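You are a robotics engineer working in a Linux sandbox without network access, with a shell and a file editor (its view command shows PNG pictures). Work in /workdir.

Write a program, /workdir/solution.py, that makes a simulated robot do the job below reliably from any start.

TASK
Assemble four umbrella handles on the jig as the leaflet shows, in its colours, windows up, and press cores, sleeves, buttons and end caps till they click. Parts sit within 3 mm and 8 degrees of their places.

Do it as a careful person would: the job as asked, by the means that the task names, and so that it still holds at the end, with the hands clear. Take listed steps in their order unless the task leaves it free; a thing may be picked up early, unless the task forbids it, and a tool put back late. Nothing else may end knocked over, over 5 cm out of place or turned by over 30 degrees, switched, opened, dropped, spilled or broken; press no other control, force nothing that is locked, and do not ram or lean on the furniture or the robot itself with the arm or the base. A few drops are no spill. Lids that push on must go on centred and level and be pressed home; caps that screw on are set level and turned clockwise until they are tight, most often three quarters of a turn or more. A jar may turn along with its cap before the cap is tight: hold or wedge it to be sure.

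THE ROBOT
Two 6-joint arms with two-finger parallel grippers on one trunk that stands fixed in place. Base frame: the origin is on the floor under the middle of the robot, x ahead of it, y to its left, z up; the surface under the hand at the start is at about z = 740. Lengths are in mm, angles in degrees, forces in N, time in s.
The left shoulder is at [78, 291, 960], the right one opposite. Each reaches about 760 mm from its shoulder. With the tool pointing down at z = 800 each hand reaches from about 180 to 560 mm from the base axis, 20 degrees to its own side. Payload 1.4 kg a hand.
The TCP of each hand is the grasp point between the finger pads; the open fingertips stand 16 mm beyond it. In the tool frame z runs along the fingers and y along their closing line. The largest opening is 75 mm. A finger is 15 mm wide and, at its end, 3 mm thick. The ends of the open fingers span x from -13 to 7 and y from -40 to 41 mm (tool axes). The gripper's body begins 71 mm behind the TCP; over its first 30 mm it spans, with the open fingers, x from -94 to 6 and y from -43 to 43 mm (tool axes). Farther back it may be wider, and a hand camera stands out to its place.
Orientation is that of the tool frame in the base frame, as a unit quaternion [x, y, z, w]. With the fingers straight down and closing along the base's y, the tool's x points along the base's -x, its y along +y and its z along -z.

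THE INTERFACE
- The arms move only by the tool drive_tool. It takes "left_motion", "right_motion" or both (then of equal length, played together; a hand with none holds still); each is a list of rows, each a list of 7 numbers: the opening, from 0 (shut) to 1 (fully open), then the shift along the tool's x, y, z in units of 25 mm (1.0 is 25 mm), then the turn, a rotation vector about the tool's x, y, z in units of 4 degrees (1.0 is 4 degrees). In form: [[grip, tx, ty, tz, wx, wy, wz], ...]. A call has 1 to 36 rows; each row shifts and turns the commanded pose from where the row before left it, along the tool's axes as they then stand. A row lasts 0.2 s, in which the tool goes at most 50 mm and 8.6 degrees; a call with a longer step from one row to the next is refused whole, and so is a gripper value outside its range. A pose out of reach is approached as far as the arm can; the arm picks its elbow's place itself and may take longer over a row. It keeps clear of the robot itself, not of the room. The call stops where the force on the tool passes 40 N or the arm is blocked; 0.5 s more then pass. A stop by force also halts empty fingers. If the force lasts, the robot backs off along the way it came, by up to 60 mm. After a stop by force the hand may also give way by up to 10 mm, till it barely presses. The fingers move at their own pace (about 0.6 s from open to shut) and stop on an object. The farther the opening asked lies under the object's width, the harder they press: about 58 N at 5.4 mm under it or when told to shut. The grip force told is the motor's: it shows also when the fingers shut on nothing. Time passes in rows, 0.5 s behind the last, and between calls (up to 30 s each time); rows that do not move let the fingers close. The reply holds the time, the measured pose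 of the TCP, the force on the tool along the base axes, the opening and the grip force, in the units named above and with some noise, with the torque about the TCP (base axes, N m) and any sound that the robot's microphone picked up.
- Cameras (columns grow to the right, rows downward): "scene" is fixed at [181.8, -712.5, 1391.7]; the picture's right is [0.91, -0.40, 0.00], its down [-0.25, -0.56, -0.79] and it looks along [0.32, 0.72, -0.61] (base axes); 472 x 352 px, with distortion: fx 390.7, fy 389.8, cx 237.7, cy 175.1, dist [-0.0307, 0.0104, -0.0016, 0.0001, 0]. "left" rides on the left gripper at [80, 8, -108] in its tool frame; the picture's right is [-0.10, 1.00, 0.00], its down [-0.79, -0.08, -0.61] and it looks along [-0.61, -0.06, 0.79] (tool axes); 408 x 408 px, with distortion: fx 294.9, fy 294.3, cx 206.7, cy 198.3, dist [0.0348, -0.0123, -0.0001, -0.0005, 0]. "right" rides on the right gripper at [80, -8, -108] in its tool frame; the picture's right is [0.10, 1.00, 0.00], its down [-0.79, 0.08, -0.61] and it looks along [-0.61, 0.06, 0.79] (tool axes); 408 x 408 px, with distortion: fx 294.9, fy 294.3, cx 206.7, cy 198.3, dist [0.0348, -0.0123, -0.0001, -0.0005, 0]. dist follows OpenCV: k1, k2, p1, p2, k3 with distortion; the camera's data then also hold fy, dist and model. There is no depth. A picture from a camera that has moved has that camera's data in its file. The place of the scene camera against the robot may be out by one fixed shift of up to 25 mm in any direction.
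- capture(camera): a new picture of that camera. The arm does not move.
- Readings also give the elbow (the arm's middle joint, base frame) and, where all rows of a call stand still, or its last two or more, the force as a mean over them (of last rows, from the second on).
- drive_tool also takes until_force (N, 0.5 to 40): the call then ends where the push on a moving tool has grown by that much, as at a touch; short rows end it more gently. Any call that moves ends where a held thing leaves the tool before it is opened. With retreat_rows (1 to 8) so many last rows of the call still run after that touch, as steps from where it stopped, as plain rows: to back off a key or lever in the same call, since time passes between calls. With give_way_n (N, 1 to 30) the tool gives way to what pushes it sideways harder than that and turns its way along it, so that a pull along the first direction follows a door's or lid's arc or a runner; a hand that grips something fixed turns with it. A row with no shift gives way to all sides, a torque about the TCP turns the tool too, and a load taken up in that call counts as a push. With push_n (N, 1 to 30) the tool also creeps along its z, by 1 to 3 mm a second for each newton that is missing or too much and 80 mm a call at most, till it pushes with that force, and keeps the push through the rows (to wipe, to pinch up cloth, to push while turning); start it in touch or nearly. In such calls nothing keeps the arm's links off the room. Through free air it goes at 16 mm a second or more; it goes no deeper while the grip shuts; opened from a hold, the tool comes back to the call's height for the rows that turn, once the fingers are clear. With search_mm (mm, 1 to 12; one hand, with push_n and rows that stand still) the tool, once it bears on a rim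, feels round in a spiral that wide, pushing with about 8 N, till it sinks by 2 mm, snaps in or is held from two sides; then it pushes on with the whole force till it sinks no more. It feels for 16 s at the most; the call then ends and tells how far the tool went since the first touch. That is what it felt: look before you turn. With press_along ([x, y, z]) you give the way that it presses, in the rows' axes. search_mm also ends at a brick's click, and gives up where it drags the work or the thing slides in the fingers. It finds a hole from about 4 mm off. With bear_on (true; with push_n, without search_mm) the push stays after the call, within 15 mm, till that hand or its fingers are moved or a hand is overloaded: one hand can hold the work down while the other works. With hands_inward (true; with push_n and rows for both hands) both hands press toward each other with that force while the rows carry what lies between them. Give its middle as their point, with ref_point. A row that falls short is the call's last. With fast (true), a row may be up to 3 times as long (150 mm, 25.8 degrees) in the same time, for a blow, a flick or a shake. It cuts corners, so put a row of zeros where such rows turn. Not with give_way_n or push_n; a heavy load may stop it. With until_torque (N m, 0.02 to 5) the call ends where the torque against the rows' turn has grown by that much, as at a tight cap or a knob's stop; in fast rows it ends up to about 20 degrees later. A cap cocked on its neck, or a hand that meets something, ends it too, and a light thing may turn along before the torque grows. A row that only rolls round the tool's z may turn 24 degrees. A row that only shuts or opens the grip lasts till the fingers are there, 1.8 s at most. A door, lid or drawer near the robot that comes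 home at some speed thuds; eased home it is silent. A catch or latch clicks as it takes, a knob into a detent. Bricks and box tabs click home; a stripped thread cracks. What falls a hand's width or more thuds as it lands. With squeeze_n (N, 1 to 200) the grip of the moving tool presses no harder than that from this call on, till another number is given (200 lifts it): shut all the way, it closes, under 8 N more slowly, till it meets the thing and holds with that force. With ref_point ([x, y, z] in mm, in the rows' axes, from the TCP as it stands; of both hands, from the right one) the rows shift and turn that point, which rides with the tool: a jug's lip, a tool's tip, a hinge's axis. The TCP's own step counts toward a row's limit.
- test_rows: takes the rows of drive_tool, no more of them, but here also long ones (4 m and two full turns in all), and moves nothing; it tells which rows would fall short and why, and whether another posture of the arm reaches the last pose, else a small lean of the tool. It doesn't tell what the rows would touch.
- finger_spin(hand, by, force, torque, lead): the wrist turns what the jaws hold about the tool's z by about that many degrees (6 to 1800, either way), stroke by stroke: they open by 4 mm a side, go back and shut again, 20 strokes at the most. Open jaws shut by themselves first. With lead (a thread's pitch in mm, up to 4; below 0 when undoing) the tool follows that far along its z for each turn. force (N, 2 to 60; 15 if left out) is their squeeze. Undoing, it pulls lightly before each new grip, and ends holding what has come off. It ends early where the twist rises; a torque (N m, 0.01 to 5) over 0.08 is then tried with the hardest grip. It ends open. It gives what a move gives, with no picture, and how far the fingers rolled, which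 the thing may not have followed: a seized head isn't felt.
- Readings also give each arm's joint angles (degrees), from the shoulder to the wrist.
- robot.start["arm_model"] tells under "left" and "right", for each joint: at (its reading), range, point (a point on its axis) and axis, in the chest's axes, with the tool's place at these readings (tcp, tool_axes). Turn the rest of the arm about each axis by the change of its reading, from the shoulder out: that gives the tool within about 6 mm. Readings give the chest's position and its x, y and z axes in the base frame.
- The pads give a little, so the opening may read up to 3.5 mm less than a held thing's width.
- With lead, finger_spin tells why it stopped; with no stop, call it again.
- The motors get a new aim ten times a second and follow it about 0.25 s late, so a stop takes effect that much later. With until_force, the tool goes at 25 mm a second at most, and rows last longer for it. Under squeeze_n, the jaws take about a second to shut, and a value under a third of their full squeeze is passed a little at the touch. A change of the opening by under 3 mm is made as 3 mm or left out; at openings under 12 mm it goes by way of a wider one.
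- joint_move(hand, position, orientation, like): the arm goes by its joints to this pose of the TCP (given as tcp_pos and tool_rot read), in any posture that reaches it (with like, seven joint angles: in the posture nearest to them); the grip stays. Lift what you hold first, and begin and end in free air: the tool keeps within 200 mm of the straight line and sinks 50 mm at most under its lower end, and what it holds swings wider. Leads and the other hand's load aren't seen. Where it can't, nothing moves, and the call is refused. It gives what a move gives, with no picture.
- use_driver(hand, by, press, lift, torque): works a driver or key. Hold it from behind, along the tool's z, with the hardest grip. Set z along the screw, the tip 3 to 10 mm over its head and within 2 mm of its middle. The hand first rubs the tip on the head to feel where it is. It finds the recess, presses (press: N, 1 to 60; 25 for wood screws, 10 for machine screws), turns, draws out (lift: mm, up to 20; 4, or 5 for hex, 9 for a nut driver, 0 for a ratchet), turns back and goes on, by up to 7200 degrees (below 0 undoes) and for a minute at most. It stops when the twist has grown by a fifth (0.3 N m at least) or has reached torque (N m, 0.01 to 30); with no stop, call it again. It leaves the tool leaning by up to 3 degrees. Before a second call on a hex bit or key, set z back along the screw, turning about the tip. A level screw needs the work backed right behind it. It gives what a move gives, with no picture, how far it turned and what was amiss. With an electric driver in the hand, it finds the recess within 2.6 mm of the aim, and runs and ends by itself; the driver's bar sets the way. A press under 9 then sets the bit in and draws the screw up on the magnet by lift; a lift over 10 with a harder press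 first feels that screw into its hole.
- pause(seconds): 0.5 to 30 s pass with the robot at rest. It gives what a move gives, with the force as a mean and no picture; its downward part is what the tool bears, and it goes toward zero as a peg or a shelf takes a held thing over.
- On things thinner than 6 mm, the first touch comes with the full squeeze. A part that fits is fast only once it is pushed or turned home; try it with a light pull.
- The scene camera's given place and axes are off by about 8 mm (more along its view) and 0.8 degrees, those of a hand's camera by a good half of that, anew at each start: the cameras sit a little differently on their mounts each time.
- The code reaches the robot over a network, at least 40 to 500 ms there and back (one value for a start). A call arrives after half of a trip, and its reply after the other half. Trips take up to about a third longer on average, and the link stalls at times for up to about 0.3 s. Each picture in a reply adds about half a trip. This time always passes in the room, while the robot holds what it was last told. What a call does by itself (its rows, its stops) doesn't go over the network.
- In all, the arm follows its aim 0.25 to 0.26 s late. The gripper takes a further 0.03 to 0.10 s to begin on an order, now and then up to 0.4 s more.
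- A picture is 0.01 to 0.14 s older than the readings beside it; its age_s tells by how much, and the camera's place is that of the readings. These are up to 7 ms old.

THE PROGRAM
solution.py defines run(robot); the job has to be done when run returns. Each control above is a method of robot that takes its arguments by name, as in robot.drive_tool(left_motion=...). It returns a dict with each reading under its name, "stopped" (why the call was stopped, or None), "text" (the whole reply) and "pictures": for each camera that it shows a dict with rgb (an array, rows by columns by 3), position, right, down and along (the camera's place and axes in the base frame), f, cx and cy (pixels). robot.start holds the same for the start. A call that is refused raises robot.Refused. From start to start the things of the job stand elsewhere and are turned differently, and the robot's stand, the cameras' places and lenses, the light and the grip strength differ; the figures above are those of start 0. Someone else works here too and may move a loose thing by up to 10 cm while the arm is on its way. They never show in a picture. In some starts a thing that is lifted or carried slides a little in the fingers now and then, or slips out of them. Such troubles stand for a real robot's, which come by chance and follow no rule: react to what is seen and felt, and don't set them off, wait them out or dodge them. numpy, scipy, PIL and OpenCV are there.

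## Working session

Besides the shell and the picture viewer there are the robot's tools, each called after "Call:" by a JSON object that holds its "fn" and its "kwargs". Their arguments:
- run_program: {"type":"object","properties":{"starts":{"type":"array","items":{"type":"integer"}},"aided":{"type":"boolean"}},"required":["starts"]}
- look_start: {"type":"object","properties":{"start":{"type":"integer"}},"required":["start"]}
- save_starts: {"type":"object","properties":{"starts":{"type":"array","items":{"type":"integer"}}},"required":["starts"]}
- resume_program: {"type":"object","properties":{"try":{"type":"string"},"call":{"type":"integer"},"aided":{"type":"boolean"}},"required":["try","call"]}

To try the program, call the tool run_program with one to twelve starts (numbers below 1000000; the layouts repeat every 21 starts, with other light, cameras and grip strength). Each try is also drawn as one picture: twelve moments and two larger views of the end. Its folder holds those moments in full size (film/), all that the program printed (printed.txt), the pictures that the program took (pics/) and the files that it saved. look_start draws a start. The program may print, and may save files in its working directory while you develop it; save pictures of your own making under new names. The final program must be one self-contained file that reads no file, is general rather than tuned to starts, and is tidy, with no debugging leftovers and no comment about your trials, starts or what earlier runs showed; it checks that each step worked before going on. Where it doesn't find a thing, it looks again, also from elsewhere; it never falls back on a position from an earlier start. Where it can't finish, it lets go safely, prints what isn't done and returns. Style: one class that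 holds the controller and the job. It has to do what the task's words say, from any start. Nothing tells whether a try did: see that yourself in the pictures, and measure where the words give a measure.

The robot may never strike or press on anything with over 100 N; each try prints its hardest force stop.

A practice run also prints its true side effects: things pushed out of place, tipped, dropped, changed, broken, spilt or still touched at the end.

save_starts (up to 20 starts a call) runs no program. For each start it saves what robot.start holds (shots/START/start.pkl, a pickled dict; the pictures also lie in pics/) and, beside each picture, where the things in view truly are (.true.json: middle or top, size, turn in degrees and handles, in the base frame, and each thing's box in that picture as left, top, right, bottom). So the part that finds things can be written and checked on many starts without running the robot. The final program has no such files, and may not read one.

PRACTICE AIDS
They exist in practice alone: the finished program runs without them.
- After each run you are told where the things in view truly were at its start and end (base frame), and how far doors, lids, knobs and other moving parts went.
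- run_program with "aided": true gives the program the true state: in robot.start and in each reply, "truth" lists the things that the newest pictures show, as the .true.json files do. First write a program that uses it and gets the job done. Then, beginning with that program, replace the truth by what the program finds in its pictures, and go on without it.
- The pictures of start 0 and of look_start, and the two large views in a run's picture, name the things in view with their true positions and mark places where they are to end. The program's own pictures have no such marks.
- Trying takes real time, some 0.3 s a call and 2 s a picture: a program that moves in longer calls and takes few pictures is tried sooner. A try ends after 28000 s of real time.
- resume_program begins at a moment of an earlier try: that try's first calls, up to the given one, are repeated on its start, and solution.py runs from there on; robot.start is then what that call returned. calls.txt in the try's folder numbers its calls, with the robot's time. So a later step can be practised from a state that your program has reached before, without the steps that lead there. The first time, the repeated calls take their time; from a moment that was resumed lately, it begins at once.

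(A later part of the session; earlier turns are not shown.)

```bash
cd /workdir && wc -l src/*.py && cat src/h_handle.py
```

```text
   120 src/a_geom.py
   405 src/b_vision.py
   216 src/c_models.py
   330 src/d_job.py
   172 src/e_move.py
   217 src/f_find.py
   145 src/g_plan.py
   336 src/h_handle.py
   112 src/i_job.py
  2053 total

    # ------------------------------------------------------------------------------ taking and putting down

    def blockers(self, view, skip=None):
        """The planes of the held part and of the loose things near the camera, in its frame."""
        arm, planes = self.arms[view.hand], [np.zeros((0, 20, 4))]
        for thing in self.loose():
            pose = inv(arm.camera) @ arm.grip if thing is arm.held else inv(view.pose) @ thing.pose
            if thing is not skip and norm(pose[:3, 3]) < 260:
                planes.append(thing.kind.shape.planes @ inv(pose))
        return np.vstack(planes)

    def locate(self, thing, view):
        """Corrects a thing's pose by a view, unless it is hidden there; tells whether the view agrees with it."""
        self.sight_jig(view, self.blockers(view))
        guess, doubt = inv(view.pose) @ thing.pose, thing.doubt + spread(.7, .3)
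        blockers = self.surroundings(thing).planes @ shift(z=2.5) @ view.pose
        seen, unhidden = (len(visible(view, guess, thing.kind.shape, planes)[0]) for planes in (blockers, None))
        if seen < max(12, .55 * unhidden):
            return True
        reach = min(30, 2.5 * np.sqrt(np.trace(doubt[:3, :3])) * view.lens['f'] / guess[2, 3])
        result = measure(sharpen(view, *thing.kind.contrast), thing.kind, thing.pose, doubt, blockers=blockers, reach=reach)
        if result.quality > .25:
            thing.pose, thing.doubt = result.place, result.doubt
        return result.quality > .25

    def feel_floor(self, thing, view):
        """Lowers the open fingers till they stand beside a flat part, which tells its height better than a picture."""
        self.move(view.hand, [shift(z=-13) @ self.tool(view.hand)], FEELING)
        rise = self.lowest(view.hand, self.tool(view.hand)) + thing.kind.rests[0][2, 3] - thing.pose[2, 3]
        sight = (thing.pose - view.pose)[:3, 3]
        if -5.5 < rise < 4:
            thing.pose = shift(*sight * rise / sight[2]) @ thing.pose
        return rise

    def note_grip(self, hand, thing, grasp):
        """Works out how a part sits in the fingers that have just shut on it and squared it."""
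        arm = self.arms[hand]
        grip = inv(self.tool(hand)) @ thing.pose
        if thing.kind.round:
            axis = grip[:3, 0]
            correction = np.cross(axis, unit(axis * (1, 0, 1)))
            turns = np.diag([.7, 1., .7]) ** 2
        else:
            correction = np.cross(grip[:3, :3] @ grasp[:3, 1], (0, 1, 0))
            turns = np.diag([.8, 1.5, .8]) ** 2
        grip[:3, :3] = cv2.Rodrigues(correction)[0] @ grip[:3, :3]
        grip[1, 3] = inv(grasp)[1, 3]
        doubt, back = spread([1.2, .35, 1.2], 0), adjoint(frame(grip[:3, :3].T))
        doubt[3:, 3:] = turns
        arm.held, arm.grip, arm.grip_quality = thing, grip, .6
        arm.first_grip, arm.grip_doubt = grip, back @ doubt @ back.T

    def check_grip(self, view):
        """Corrects where the held part sits in the fingers, also after a slide."""
        arm = self.arms[view.hand]
        if arm.gap < 4:
            raise RuntimeError('the %s has slipped out of the fingers' % arm.held.kind.name)
        kind, guess = arm.held.kind, inv(arm.camera) @ arm.first_grip
        sharp = sharpen(view, *kind.contrast)
        result = fit(sharp, kind.shape, guess, arm.grip_doubt, widths=(2.5, 2, 1.4, 1, 1), start=inv(arm.camera) @ arm.grip)
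        if result.quality < .8 * arm.grip_quality:
            back = adjoint(frame(arm.grip[:3, :3].T))
            slid = fit(sharp, kind.shape, guess, back @ spread([3, .5, 3], [1.5, 7, 1.5]) @ back.T + 4 * arm.grip_doubt,
                       reach=16, widths=(4, 3, 2, 1.4, 1, 1))
            shares = [coloured(view, option.pose, kind.patch, arm.held.colour) for option in (result, slid)]
            if slid.quality > result.quality + .12 and shares[1] > shares[0] - .02:
                result, arm.first_grip = slid, arm.camera @ slid.pose
                arm.grip_doubt = arm.grip_doubt + spread(.5, .5)
        arm.grip, arm.grip_quality = arm.camera @ result.pose, (arm.grip_quality + result.quality) / 2
        if kind.name in ('core', 'sleeve') and arm.grip[2, 0] < .63:
            self.check_roll(arm, sharp)
        return result.quality

    @staticmethod
    def check_roll(arm, view):
        """Corrects the roll of a held core or sleeve if its slot or window clearly shows elsewhere than it should."""
        rolls = np.arange(-54, 55, 3)
        scores = mark_scores(view, arm.held.kind.shape, inv(arm.camera) @ arm.grip, rolls)
        if scores.max() > 1.3 * scores[np.abs(rolls) < 2].max(initial=0) + 4:
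            roll = turn('x', rolls[np.argmax(scores)])
            arm.grip, arm.first_grip, arm.held.pose = arm.grip @ roll, arm.first_grip @ roll, arm.held.pose @ roll

    def pick(self, thing, plan, exact):
        """Takes a part; for an exact grasp the fingers have to find it as wide as it should be."""
        hand, arm, back = plan.hand, self.arms[plan.hand], adjoint(inv(plan.symmetry))
        thing.pose, thing.doubt = plan.start, back @ thing.doubt @ back.T
        self.failures.append(plan.start @ plan.grasp)
        self.make_room(hand)
        up, wide = self.way_up(hand, plan.start @ plan.grasp), min(75, plan.width + 30)
        roomy = self.crowding(hand, (shift(*22 * up) @ plan.start @ plan.grasp)[None], wide, self.surroundings(thing))[0] < .5
        arm.opening = wide if roomy else plan.opening
        self.travel(hand, shift(*55 * up) @ thing.pose @ plan.grasp)
        for height, opening, pace in ((26, arm.opening, .4), (4, plan.opening, .2)):
            if not self.locate(thing, self.look(hand)):
                raise RuntimeError('the %s is not where it was seen' % thing.kind.name)
            arm.opening = opening
            self.move(hand, [shift(*height * up) @ thing.pose @ plan.grasp], pace)
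        view = self.look(hand)
        self.locate(thing, view)
        if exact and thing.kind.name == 'button':
            self.feel_floor(thing, view)
        floor = apply(thing.pose, np.vstack(thing.kind.shape.solids))[:, 2].min()
        hover = np.clip(floor + 3 - self.lowest(hand, thing.pose @ plan.grasp), 0, 4)
        if self.settle(hand, shift(*hover * up) @ thing.pose @ plan.grasp, (1.2, 1, .8, 2.5, 2.5, 2.5)) > 7:
            raise RuntimeError('the fingers do not get round the ' + thing.kind.name)
        if hover > .7:
            self.move(hand, [shift(*-hover * up) @ self.tool(hand)], FEELING)
        gap = self.set_fingers(hand, 0)
        if gap < 4 or exact and not -3.5 < gap - plan.width < 1.2:
            self.set_fingers(hand, plan.opening)
            raise RuntimeError('the fingers missed the ' + thing.kind.name)
        self.note_grip(hand, thing, plan.grasp)
        self.move(hand, [shift(*way) @ self.tool(hand) for way in ((0, 0, 7), 35 * up)], .3)
        self.check_grip(self.look(hand))
        self.failures.pop()

    def let_go(self, hand):
        """Opens the fingers a little and lifts them off the part."""
        arm = self.arms[hand]
        thing, arm.held = arm.held, None
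        thing.pose = self.tool(hand) @ arm.grip
        self.drive({hand: [(self.neutral(hand), 1.)]})
        self.set_fingers(hand, arm.gap + 9)
        arm.opening += 8 * thing.kind.round
        self.move(hand, [shift(*30 * self.way_up(hand, self.tool(hand))) @ self.tool(hand)], .3)

    def put_down(self, hand, targets, extra):
        """Puts the held part down at the best of some poses, or else where it came from."""
        arm = self.arms[hand]
        scene, poses = self.surroundings(arm.held), np.vstack([targets, [arm.held.pose]]) @ inv(arm.grip)
        costs = np.r_[self.awkwardness(hand, poses[:-1]) + extra, 50]
        best = np.argsort(costs)[:15]
        goal = poses[best[np.argmin(costs[best] + np.minimum(self.crowding(hand, shift(z=1) @ poses[best], arm.gap + 9, scene), 15))]]
        self.travel(hand, shift(z=20) @ goal)
        self.move(hand, [shift(z=6) @ goal], .2)
        self.settle(hand, shift(z=5) @ goal, (3, 3, 3, 3, 3, 4), tries=2)
        self.move(hand, [shift(z=-4) @ goal], FEELING)
        self.let_go(hand)

    # ------------------------------------------------------------------------------ fitting

    def sight(self, hand):
        """Measures the held part and the jig in one picture."""
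        view = self.look(hand)
        self.check_grip(view)
        self.sight_jig(view, self.blockers(view))

    def offset(self, hand, slot):
        """How far the held part's nose is before its place at the seat, and how far to each side."""
        arm = self.arms[hand]
        kind = arm.held.kind
        nose = apply(inv(self.seat(kind, slot)) @ self.tool(hand) @ arm.grip, kind.way * kind.nose) - kind.way * kind.nose
        return -nose @ kind.way, nose[kind.way == 0]

    def aim(self, hand, slot, back, aside=(0, 0)):
        """The tool's pose that has the held part so far before its seat."""
        arm, place = self.arms[hand], np.zeros(3)
        place[arm.held.kind.way == 0] = aside
        return self.seat(arm.held.kind, slot, back) @ shift(*place) @ inv(arm.grip)

    def axes(self, kind):
        """The way a kind of part goes in, and the two directions across it."""
        return np.array([kind.way, *np.eye(3)[kind.way == 0]]) @ self.jig[:3, :3].T

    def slide(self, hand, slot, goal):
        """Moves the tool slowly toward a pose; gives how far before its seat the held part then is."""
        self.move(hand, [goal], FEELING)
        return self.offset(hand, slot)[0]

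    def tap(self, hand, slot):
        """Moves the held part straight on till a little beyond where it meets its mate."""
        kind = self.arms[hand].held.kind
        length = self.offset(hand, slot)[0] - kind.entry + 5
        return self.slide(hand, slot, shift(*self.axes(kind)[0] * length) @ self.tool(hand))

    def note_touch(self, hand, excess):
        """The held part touched so much sooner than expected, so it sits that much farther along the camera's line of sight."""
        arm = self.arms[hand]
        sight, way = (arm.grip - arm.camera)[:3, 3], self.axes(arm.held.kind)[0] @ self.tool(hand)[:3, :3]
        arm.first_grip = arm.grip = shift(*sight * np.clip(excess, -3, 3) / (sight @ way)) @ arm.grip
        arm.grip_doubt = spread(.15, .7)

    def enter(self, hand, slot, belief):
        """Feels the held part into its mate, each time where that is likeliest after the misses so far."""
        arm = self.arms[hand]
        kind = arm.held.kind

        def passes(aside):
            return 1 / (1 + (norm((ASIDES - aside[..., None, :]) / kind.play, axis=-1) / .9) ** 6)

        nose, rim, drift = shift(*kind.way * kind.nose), kind.entry, np.array([.6 * (kind.name == 'catch'), 0])
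        for attempt in range(12):
            aside = ASIDES[np.argmax(passes(ASIDES) @ belief)]
            self.move(hand, [self.aim(hand, slot, rim + 3, aside - drift)], .15)
            for _ in range(1 + (attempt == 0)):
                self.sight(hand)
                goal = self.aim(hand, slot, rim + 2, aside - drift)
                self.settle(hand, goal @ arm.grip @ nose, kind.tolerance, arm.grip @ nose, 4)
            places = [self.offset(hand, slot)[1]]
            left = self.tap(hand, slot)
            places.append(self.offset(hand, slot)[1])
            rim = np.clip(left, rim, kind.entry + 2.5 * kind.round)
            inside = max(kind.inside, rim - 3.2)
            if left > inside or kind.name == 'button':
                self.nudge(hand, self.axes(kind), 2.2, 1.3)
            if kind.round and inside < self.offset(hand, slot)[0] < rim - .8:
                self.nudge(hand, self.axes(kind), 4.5, 3)
            if self.offset(hand, slot)[0] < inside:
                return aside
            drift = np.clip(drift + .35 * (places[1] - aside), -3, 3)
            belief *= np.prod(1 - .5 * passes(np.array([places[1], self.offset(hand, slot)[1]])), axis=0)
            if kind.name == 'catch' and attempt == 0:
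                self.note_touch(hand, .7 * (left - kind.entry))
        raise RuntimeError('the %s does not go in' % kind.name)

    def advance(self, hand, slot, aside):
        """Slides the held part on as far as it goes, a sleeve riding high over the catch; tells whether it is at its seat."""
        kind, left, stalls = self.arms[hand].held.kind, self.offset(hand, slot)[0], 0
        while left > kind.short + 2.5 and stalls < (5 if left > kind.short + 4 else 1):
            place = aside + np.array([.8 * (0, 0, 1, -1, 0)[stalls], kind.lift * (1 + .6 * stalls) * (left > 4)])
            before, left = left, self.slide(hand, slot, self.aim(hand, slot, max(left - 8, kind.short - 2), place))
            if left > max(before - 2, kind.short + 2.5):
                self.nudge(hand, self.axes(kind), 2.5 + .5 * stalls, 1.5 + 1.5 * stalls)
                left = self.offset(hand, slot)[0]
            if left > max(before - 1.5, kind.short + 2.5):
                stalls += 1
                if kind.lift and left > 4:
                    left = min(left, self.slide(hand, slot, self.aim(hand, slot, left + 3, place + (0, 1))))
        return left < kind.short + 6

    def press_harder(self, hand):
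        """Takes a core or sleeve on its mate anew, with the fingers leaning more along it to spare the wrist, and presses again."""
        arm = self.arms[hand]
        kind, pose = arm.held.kind, self.tool(hand) @ arm.grip
        lean = np.degrees(np.arcsin(self.tool(hand)[:3, 2] @ pose[:3, 0]))
        pitches = np.arange(lean + 6, 57, 3)
        if kind.name == 'cap' or not len(pitches):
            return False
        pivot = self.tool(hand) @ inv(PAD)
        tools = np.array([pivot @ turn('y', lean - pitch) @ PAD for pitch in pitches])
        costs = self.awkwardness(hand, tools) + self.crowding(hand, tools, arm.gap + 12, self.surroundings(arm.held)) - pitches / 5
        if np.isinf(costs.min()):
            return False
        self.set_fingers(hand, arm.gap + 12)
        self.move(hand, [tools[np.argmin(costs)]], .2)
        self.settle(hand, tools[np.argmin(costs)], (1.5, 1, 1.5, 3, 3, 3), tries=3)
        self.set_fingers(hand, 0)
        arm.first_grip = arm.grip = inv(self.tool(hand)) @ pose
        arm.grip_quality = 0.
        return self.press(hand, self.axes(kind))

    def mount(self, hand, slot):
        """Puts the held part in its place and sees that it is home."""
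        thing = self.arms[hand].held
        kind, clicks = thing.kind, self.clicks
        if np.isinf(self.awkwardness(hand, self.aim(hand, slot, kind.short)[None])[0]):
            raise RuntimeError('the %s sits askew in the fingers' % kind.name)
        self.travel(hand, shift(z=12) @ self.aim(hand, slot, kind.clear))
        self.sight(hand)
        if kind.round:
            self.move(hand, [self.aim(hand, slot, kind.clear)], .3)
        self.move(hand, [self.aim(hand, slot, kind.entry + 9, (-12 * (kind.name == 'button'), 0))], .25)
        self.sight(hand)
        belief = (1 + ((ASIDES - kind.aside) ** 2).sum(1) / 2) ** -2.5
        if kind.name == 'button':
            self.move(hand, [self.aim(hand, slot, kind.entry + 3, (-12, 0))], .2)
            self.note_touch(hand, self.tap(hand, slot) - kind.entry)
            self.slide(hand, slot, shift(z=4) @ self.tool(hand))
            self.enter(hand, slot, belief)
            self.let_go(hand)
            if not self.persist(partial(self.press_button, hand, thing, slot, clicks), 2):
                self.turn_over(thing, slot)
            return
        for _ in range(3):
            if self.advance(hand, slot, self.enter(hand, slot, belief)):
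                if kind.name == 'catch':
                    self.let_go(hand)
                    self.check_catch(hand, thing, slot)
                    return
                if self.clicks > clicks or self.press(hand, self.axes(kind)) or self.press_harder(hand):
                    self.note_fitted(thing, slot)
                    self.let_go(hand)
                    return
        raise RuntimeError('the %s does not go home' % kind.name)

    def poke(self, hand, place):
        """Shuts the fingers and sets their tips on a place from above."""
        self.set_fingers(hand, 0)
        pose = pinch(frame(self.tool(hand)[:3, :3]), place)
        self.move(hand, [shift(z=5) @ pose], .25)
        self.settle(hand, shift(z=4) @ pose, (1.5, 1, 2, 4, 4, 6), tries=3)
        self.move(hand, [shift(z=-9) @ self.tool(hand)], FEELING)

    def press_button(self, hand, thing, slot, clicks):
        """Presses a button that lies in its window with the fingertips; tells whether it has clicked."""
        if self.clicks == clicks:
            view = self.look(hand)
            self.sight_jig(view, self.blockers(view))
            self.poke(hand, apply(self.seat(thing.kind, slot), (0, 0, 5.5)))
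            self.nudge(hand, self.axes(thing.kind), 4, 2)
            self.press(hand, self.axes(thing.kind))
            self.move(hand, [shift(*30 * self.way_up(hand, self.tool(hand))) @ self.tool(hand)], .3)
            self.set_fingers(hand, 40)
        if self.clicks > clicks:
            self.note_fitted(thing, slot)
        return self.clicks > clicks

    def turn_over(self, thing, slot):
        """Takes out a button that won't click.  Its faces look alike, so only this shows that it lies upside down."""
        thing.pose, thing.doubt, thing.sides = self.seat(thing.kind, slot, 1) @ turn('x', 180), spread(1.5, 3), 2
        self.persist(partial(self.shift_aside, thing, slot), 3)

    def note_fitted(self, thing, slot):
        thing.slot, model = slot, plain(thing.kind.shape.solids) if thing.kind.name == 'catch' else thing.kind.shape
        self.work = combine([(np.eye(4), self.work), (shift(y=PEGS[slot]) @ shift(*thing.kind.seat), model)])

    def check_catch(self, hand, thing, slot):
        """Looks whether a catch has dropped to its seat, and taps it down if it stands too high."""
        for _ in range(3):
            view, seat = self.look(hand), self.seat(thing.kind, slot)
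            self.sight_jig(view, thing.kind.shape.planes @ inv(inv(view.pose) @ seat))
            sharp, core = sharpen(view, *thing.kind.contrast), self.work.planes @ inv(inv(view.pose) @ self.jig)
            result = max((fit(sharp, thing.kind.shape, inv(view.pose) @ self.seat(thing.kind, slot, height), spread([.5, .7, 1.5], 2), core)
                          for height in (0, 3, 6, 9, 12)), key=lambda result: result.quality)
            height = apply(inv(self.seat(thing.kind, slot)), (view.pose @ result.pose)[:3, 3])[2]
            if coloured(view, result.pose, thing.kind.patch[-1:], 'beige') < .25:
                raise RuntimeError('the catch is not in its slot')
            if height < 2.5:
                self.note_fitted(thing, slot)
                return
            self.poke(hand, apply(seat, (0, 0, height + 12)))
            for above, pace in ((10, FEELING), (42, .3)):
                self.move(hand, [pinch(frame(self.tool(hand)[:3, :3]), apply(seat, (0, 0, above)))], pace)
            self.set_fingers(hand, 40)
        raise RuntimeError('the catch does not go down')
```

```bash
cd /workdir && cat src/i_job.py src/g_plan.py
```

```text
    # ------------------------------------------------------------------------------ the job

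    def shift_aside(self, thing, slot, direct=None):
        """Puts a thing upright on the bare table, unless taking it straight to the jig is easier; tells whether it did."""
        plan, targets, extra = self.plan_stopover(thing, slot)
        if direct and (plan is None or direct.cost < plan.cost + 4 + 5 * thing.moves):
            return False
        if plan is None:
            raise RuntimeError('no hand can take the ' + thing.kind.name)
        self.pick(thing, plan, False)
        self.put_down(plan.hand, targets, extra)
        thing.moves += 1
        return True

    def recover(self):
        """Puts down what a hand holds, and lifts both hands clear."""
        for hand, arm in self.arms.items():
            if arm.held and (arm.held.slot is not None or self.set_fingers(hand, 0) < 4):
                arm.held.pose, arm.held = frame(None, np.r_[self.tool(hand)[:2, 3], TABLE + 10]), None
            if arm.held:
                slot = min(range(4), key=lambda slot: norm(self.offset(hand, slot)[1]))
                left, aside = self.offset(hand, slot)
                if left < arm.held.kind.clear and norm(aside) < 15:
                    self.move(hand, [self.aim(hand, slot, arm.held.kind.clear, aside)], .2)
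                self.put_down(hand, *self.stopovers(arm.held, slot)[0])
            self.lift_clear(hand)

    def persist(self, step, tries):
        """Repeats a step till it reports that it is done, recovering after each trouble; tells whether it got done."""
        for _ in range(tries):
            try:
                if step():
                    return True
            except (RuntimeError, self.robot.Refused) as trouble:
                print('Trying again:', trouble)
                for _ in range(3):
                    with suppress(RuntimeError, self.robot.Refused):
                        self.recover()
                        break
                else:
                    raise
        return False

    def complete(self):
        """Whether every part is on the jig or known to lie somewhere."""
        return not any(self.wanted(kind, colour) for kind in self.kinds.values() for colour in kind.colours)

    def find_all(self):
        self.survey()
        for thing in self.loose():
            if thing.score < .6:
                self.inspect(thing)
        return self.complete()

    def clear_jig(self):
        """Moves away the catches and buttons that the handles would cover or screen."""
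        for thing in self.loose('catch') + self.loose('button'):
            if self.in_the_way(thing.pose[:3, 3]):
                if not self.inspect(thing):
                    self.find_all()
                    return False
                if self.in_the_way(thing.pose[:3, 3]):
                    nearest = np.argmin(np.abs(PEGS - apply(inv(self.jig), thing.pose[:3, 3])[1]))
                    self.shift_aside(thing, nearest if thing.kind.name == 'catch' else BUTTONS.index(thing.colour))
        return not any(self.in_the_way(thing.pose[:3, 3]) for thing in self.loose('catch') + self.loose('button'))

    def fitted(self, kind, slot):
        return any(thing.kind is kind and thing.slot == slot for thing in self.things)

    def fit_part(self, kind, slot):
        """One go at getting a part onto the jig; tells whether it is there."""
        if self.fitted(kind, slot):
            return True
        if not self.loose(kind.name, kind.colours[slot]):
            self.survey()
        target = self.seat(kind, slot, kind.short)[None]

        def effort(thing):
            plan = self.plan(thing, kind.fitting, target)
            return plan.cost if plan else 50 + norm((thing.pose - target[0])[:3, 3])

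        things = self.loose(kind.name, kind.colours[slot])
        thing = min(things, key=effort, default=None)
        if thing and self.inspect(thing):
            plan = self.plan(thing, kind.fitting, target)
            if plan and plan.cost < 4 or not self.shift_aside(thing, slot, plan):
                self.pick(thing, plan, True)
                self.mount(plan.hand, slot)
        return self.fitted(kind, slot)

    def assemble(self):
        """Does each step of the leaflet for all four handles before the next, and says what is left undone."""
        slots = list(range(4))
        try:
            self.persist(self.find_all, 3)
            for kind in self.kinds.values():
                if kind.name in ('core', 'sleeve'):
                    self.persist(self.clear_jig, 8)
                for slot in slots[:]:
                    if not self.persist(partial(self.fit_part, kind, slot), 14):
                        slots.remove(slot)
            for hand in HANDS:
                self.persist(lambda: self.park(hand) or True, 2)
        except (RuntimeError, self.robot.Refused) as trouble:
            print('Stopped:', trouble)
        missing = ['%s of handle %d' % (kind.name, slot + 1) for kind in self.kinds.values() for slot in range(4) if not self.fitted(kind, slot)]
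        print('Not done: ' + ', '.join(missing) if missing else 'All four handles are assembled.')


def run(robot):
    Assembler(robot).assemble()

    # ------------------------------------------------------------------------------ choosing grasps

    def seat(self, kind, slot, back=0.):
        return self.jig @ shift(y=PEGS[slot]) @ shift(*(kind.seat - back * kind.way))

    def way_up(self, hand, poses):
        """How the tool leaves poses, for each mm of height: between the fingers, steeply, and away from the jig's wall."""
        x, y, z = np.moveaxis(apply(inv(self.jig) @ shift(-8), poses[..., :3, 3]), -1, 0)
        side, closing, back = np.sign(x) * ((np.abs(x) < 55) & (np.abs(y) < 180) & (z < -5)), poses[..., :3, 1], -poses[..., :3, 2]
        ways, raised = np.multiply.outer(side, (.2, 0, 0)) + (0, 0, 1), poses.copy()
        ways -= closing * (closing * ways).sum(-1, keepdims=True)
        raised[..., :3, 3] += 55 * ways
        ways = np.where(((self.angles(hand, raised)[1] < -1) | (side * back[..., 0] > .2))[..., None], back, ways)
        return ways / np.maximum(ways[..., 2:], .4)

    def crowding(self, hand, poses, openings, scene):
        """The cost of how near to other things the hand comes at poses and on its way down to them."""
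        points = hand_points(openings) @ np.swapaxes(poses[:, :3, :3], 1, 2) + poses[:, None, :3, 3]
        ways, worst = self.way_up(hand, poses)[:, None], np.full(len(poses), 9.)
        for height in (0, 11, 24, 37, 50):
            free = worst >= -2
            if free.any():
                gaps = distance(points[free] + height * ways[free], scene) - np.minimum(.05 * (16 - SKIN[:, 2]), 5)
                worst[free] = np.minimum(worst[free], gaps.min(1))
        return np.where(worst < -2, np.inf, .3 * np.maximum(0, 3.5 - worst) ** 2 + 6 * np.maximum(0, -worst))

    def awkwardness(self, hand, poses):
        """The cost of tool poses for an arm: near its limits, the trunk or the room's wall, or leaning sideways."""
        low = (poses[..., 2, :] @ BULGES).min(-1) < TABLE + 5
        costs, possible = np.full(low.shape, np.inf), ~low & (poses[..., 2, 2] < -.4) & (np.abs(poses[..., 2, 1]) < .62)
        poses = poses[possible]
        backed = [self.angles(hand, pose)[1] for pose in (poses, shift(z=45) @ poses, poses @ shift(z=-50))]
        room = np.minimum(backed[0], np.maximum(backed[1] + 4, backed[2] + 2))
        camera, body = poses @ (80, 0, -108, 1), poses @ (-38, 0, -53, 1)
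        gaps = [norm(np.maximum(centre[:, [0, 2]] - TRUNK_EDGE, 0), axis=1) - radius for centre, radius in ((camera, 29), (body, 77))]
        wrist = (poses @ (-44, 0, -240, 1))[:, :2]
        forearm = wrist + 135 * unit(wrist - base_of(hand)[:2, 3])
        gaps += [self.jig[1, 3] + TABLE_SIDE + 8 - y for y in (forearm[:, 1], camera[:, 1] + 45, body[:, 1] + 75)]
        gap = np.min(gaps + [norm(camera[:, :2] - base_of(hand)[:2, 3], axis=1) - 100], axis=0)
        cost = (np.maximum(14 - room, 0) / 8) ** 2 + (np.maximum(30 - gap, 0) / 10) ** 2 + (poses[:, 2, 1] / .33) ** 2
        costs[possible] = np.where((room < 1) | (gap < 8), np.inf, cost)
        return costs

    def distrust(self, poses):
        """The cost of tool poses that are like those of grasps which came to nothing."""
        return sum(8 * np.exp(-(((poses - failure)[:, :3] / (.4, .4, .4, 15)) ** 2).sum((1, 2))) for failure in self.failures)

    def blindness(self, hand, poses, place):
        """The cost of tool poses from which the jig's wall hides a place."""
        wall = self.work.planes[:1] @ inv(self.jig) @ shift(*place)
        return 2 * hidden((poses @ self.arms[hand].camera)[:, :3, 3] - place, wall, 0)

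    def weakness(self, hand, kind, poses):
        """The cost of tool poses in which the wrist could hardly press a part home."""
        axes = self.axes(kind)
        return np.array([max(0, 31 - self.strongest(hand, joints, axes, .3) @ axes[0]) / 2 for joints in self.angles(hand, poses)[0]])

    def plan(self, thing, grasps, targets, extra=0.):
        """The cheapest of some grasps that takes a thing to one of the target poses, or None."""
        scene, best, limit = self.surroundings(thing), None, 60.
        for hand, symmetry in product(HANDS, grasps.symmetries[:thing.sides]):
            start = thing.pose @ symmetry
            poses = start @ grasps.poses
            costs = grasps.costs + self.awkwardness(hand, poses) + self.distrust(poses) + self.blindness(hand, poses, start[:3, 3])
            if grasps is self.kinds['cap'].fitting:
                costs += self.weakness(hand, thing.kind, targets[0] @ grasps.poses)
            for batch in np.array_split(np.argsort(costs), len(costs) // 200 + 1):
                batch = batch[costs[batch] + np.min(extra) < limit]
                if not len(batch):
                    break
                crowding = np.array([self.crowding(hand, poses[batch], grasps.widths[batch] + play, scene) + (14 - play) / 5
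                                     for play in (14, 8)])
                for cost, narrow, number in sorted(zip(costs[batch] + crowding.min(0), crowding.argmin(0), batch)):
                    if cost + np.min(extra) >= limit:
                        break
                    ends, width = targets @ grasps.poses[number], grasps.widths[number]
                    totals = cost + self.awkwardness(hand, ends) + extra
                    rows = np.argsort(totals)[:3]
                    if totals[rows[0]] < limit:
                        total = (totals[rows] + self.crowding(hand, shift(z=4) @ ends[rows], width + 8, scene)).min()
                        if total < limit:
                            limit, best = total - .1, Record(cost=total, hand=hand, symmetry=symmetry, start=start, width=width,
                                                             grasp=grasps.poses[number], opening=width + 14 - 6 * narrow)
        return best

    def in_the_way(self, place, margin=0.):
        """Whether a place is where the handles will be, or behind them."""
        x, y, _ = apply(inv(self.jig), place)
        return -122 - margin < x < 140 and abs(y) < 160 + margin

    def shortlist(self, places, rest, grasps, goals, extra):
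        """The best poses for a part that lies so at one of some places, with the cost of taking it on to a goal."""
        poses = np.array([shift(*place[:2], TABLE) @ turn('z', yaw) @ rest for place in places for yaw in range(-180, 180, 15)])
        onward = np.full(len(poses), 30.)
        for hand, symmetry in product(HANDS, grasps.symmetries[:4]):
            heights = (rest @ symmetry @ grasps.poses)[:, 2]
            usable = np.flatnonzero((heights[:, 2] < -.62) & (np.abs(heights[:, 1]) < .4) & (heights @ (0, 0, 16, 1) > 3)
                                    & ((heights @ BULGES).min(1) > 5))
            costs = grasps.costs[usable] + (self.awkwardness(hand, goals[:, None] @ grasps.poses[usable]) + extra[:, None]).min(0)
            for cost, number in sorted(zip(costs, usable))[:6]:
                if cost < onward.min() + 3:
                    onward = np.minimum(onward, cost + self.awkwardness(hand, poses @ symmetry @ grasps.poses[number]))
        best = np.argsort(onward + self.chance.uniform(0, 2, len(poses)))[:150]
        return poses[best], onward[best]

    def stopovers(self, thing, slot):
        """Poses on the bare table for a thing, and the cost of going on from each: upright ones, then ones as it lies now.

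        A round part that has rolled is turned back by steps, and a button that lies upside down is put on its side first.
        """
        kind, scene = thing.kind, self.surroundings(thing)
        room = 3 * cv2.distanceTransform(np.pad(self.bare, 1), cv2.DIST_L2, 3)[1:-1, 1:-1]
        need = 26 + .45 * np.sqrt(kind.area[1])
        ring = need * np.vstack([arc(0, radius, count=12)[:, [1, 2, 0]] for radius in (.3, .65, 1)])
        places = [place for place in CELLS[:150:9, ::9][room[:150:9, ::9] > .7 * need]
                  if place[1] < self.jig[1, 3] + TABLE_SIDE - 170 and not self.in_the_way(place, need - 15)
                  and distance(place + ring, scene).min() > 4]
        if not places:
            raise RuntimeError('there is no room on the table')
        poses, onward = self.shortlist(places, kind.rests[0], kind.fitting, self.seat(kind, slot, kind.short)[None], np.zeros(1))
        targets = np.vstack([poses @ inv(kind.rests[0]) @ tilt for tilt in kind.tilts])
        extra = np.concatenate([onward] + [onward + 3] * (len(kind.tilts) - 1))
        rest = grounded(kind.shape, frame(thing.pose[:3, :3]))
        upright = max((rest @ symmetry)[2, 2] for symmetry in kind.grasps.symmetries[:thing.sides])
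        if kind.round and upright < .8:
            roll = np.degrees(np.arctan2(rest[2, 1], rest[2, 2]))
            return (poses @ turn('x', roll - 38 * np.sign(roll)), onward), None
        if kind.round or upright > .95:
            return (targets, extra), (poses @ turn('x', 180 * (rest[2, 2] < 0)), onward)
        if upright < -.9:
            side, tipped = (grounded(kind.shape, turn('x', angle)) for angle in (90, 110))
            targets, extra = self.shortlist(places, side, kind.grasps, targets[::5], extra[::5])
            targets = targets @ inv(side) @ tipped
        poses, onward = self.shortlist(places, rest, kind.grasps, targets[::5], extra[::5])
        return (np.vstack([targets, poses]), np.r_[extra, onward + 5]), (poses, onward + 5)

    def plan_stopover(self, thing, slot):
        """The best way to put a thing down elsewhere: a plan or None, with its targets and their costs."""
        square, rough = self.stopovers(thing, slot)
        options = [(self.plan(thing, thing.kind.grasps, *square), *square)]
        if not thing.kind.round and not (options[0][0] and options[0][0].cost < rough[1].min() + 9):
            grasps = grasp_set(rough_grasps(thing.kind.shape, thing.pose), [np.eye(4)])
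            options.append((self.plan(thing, grasps, *rough), *rough))
        return min(options, key=lambda option: option[0].cost if option[0] else np.inf)
```

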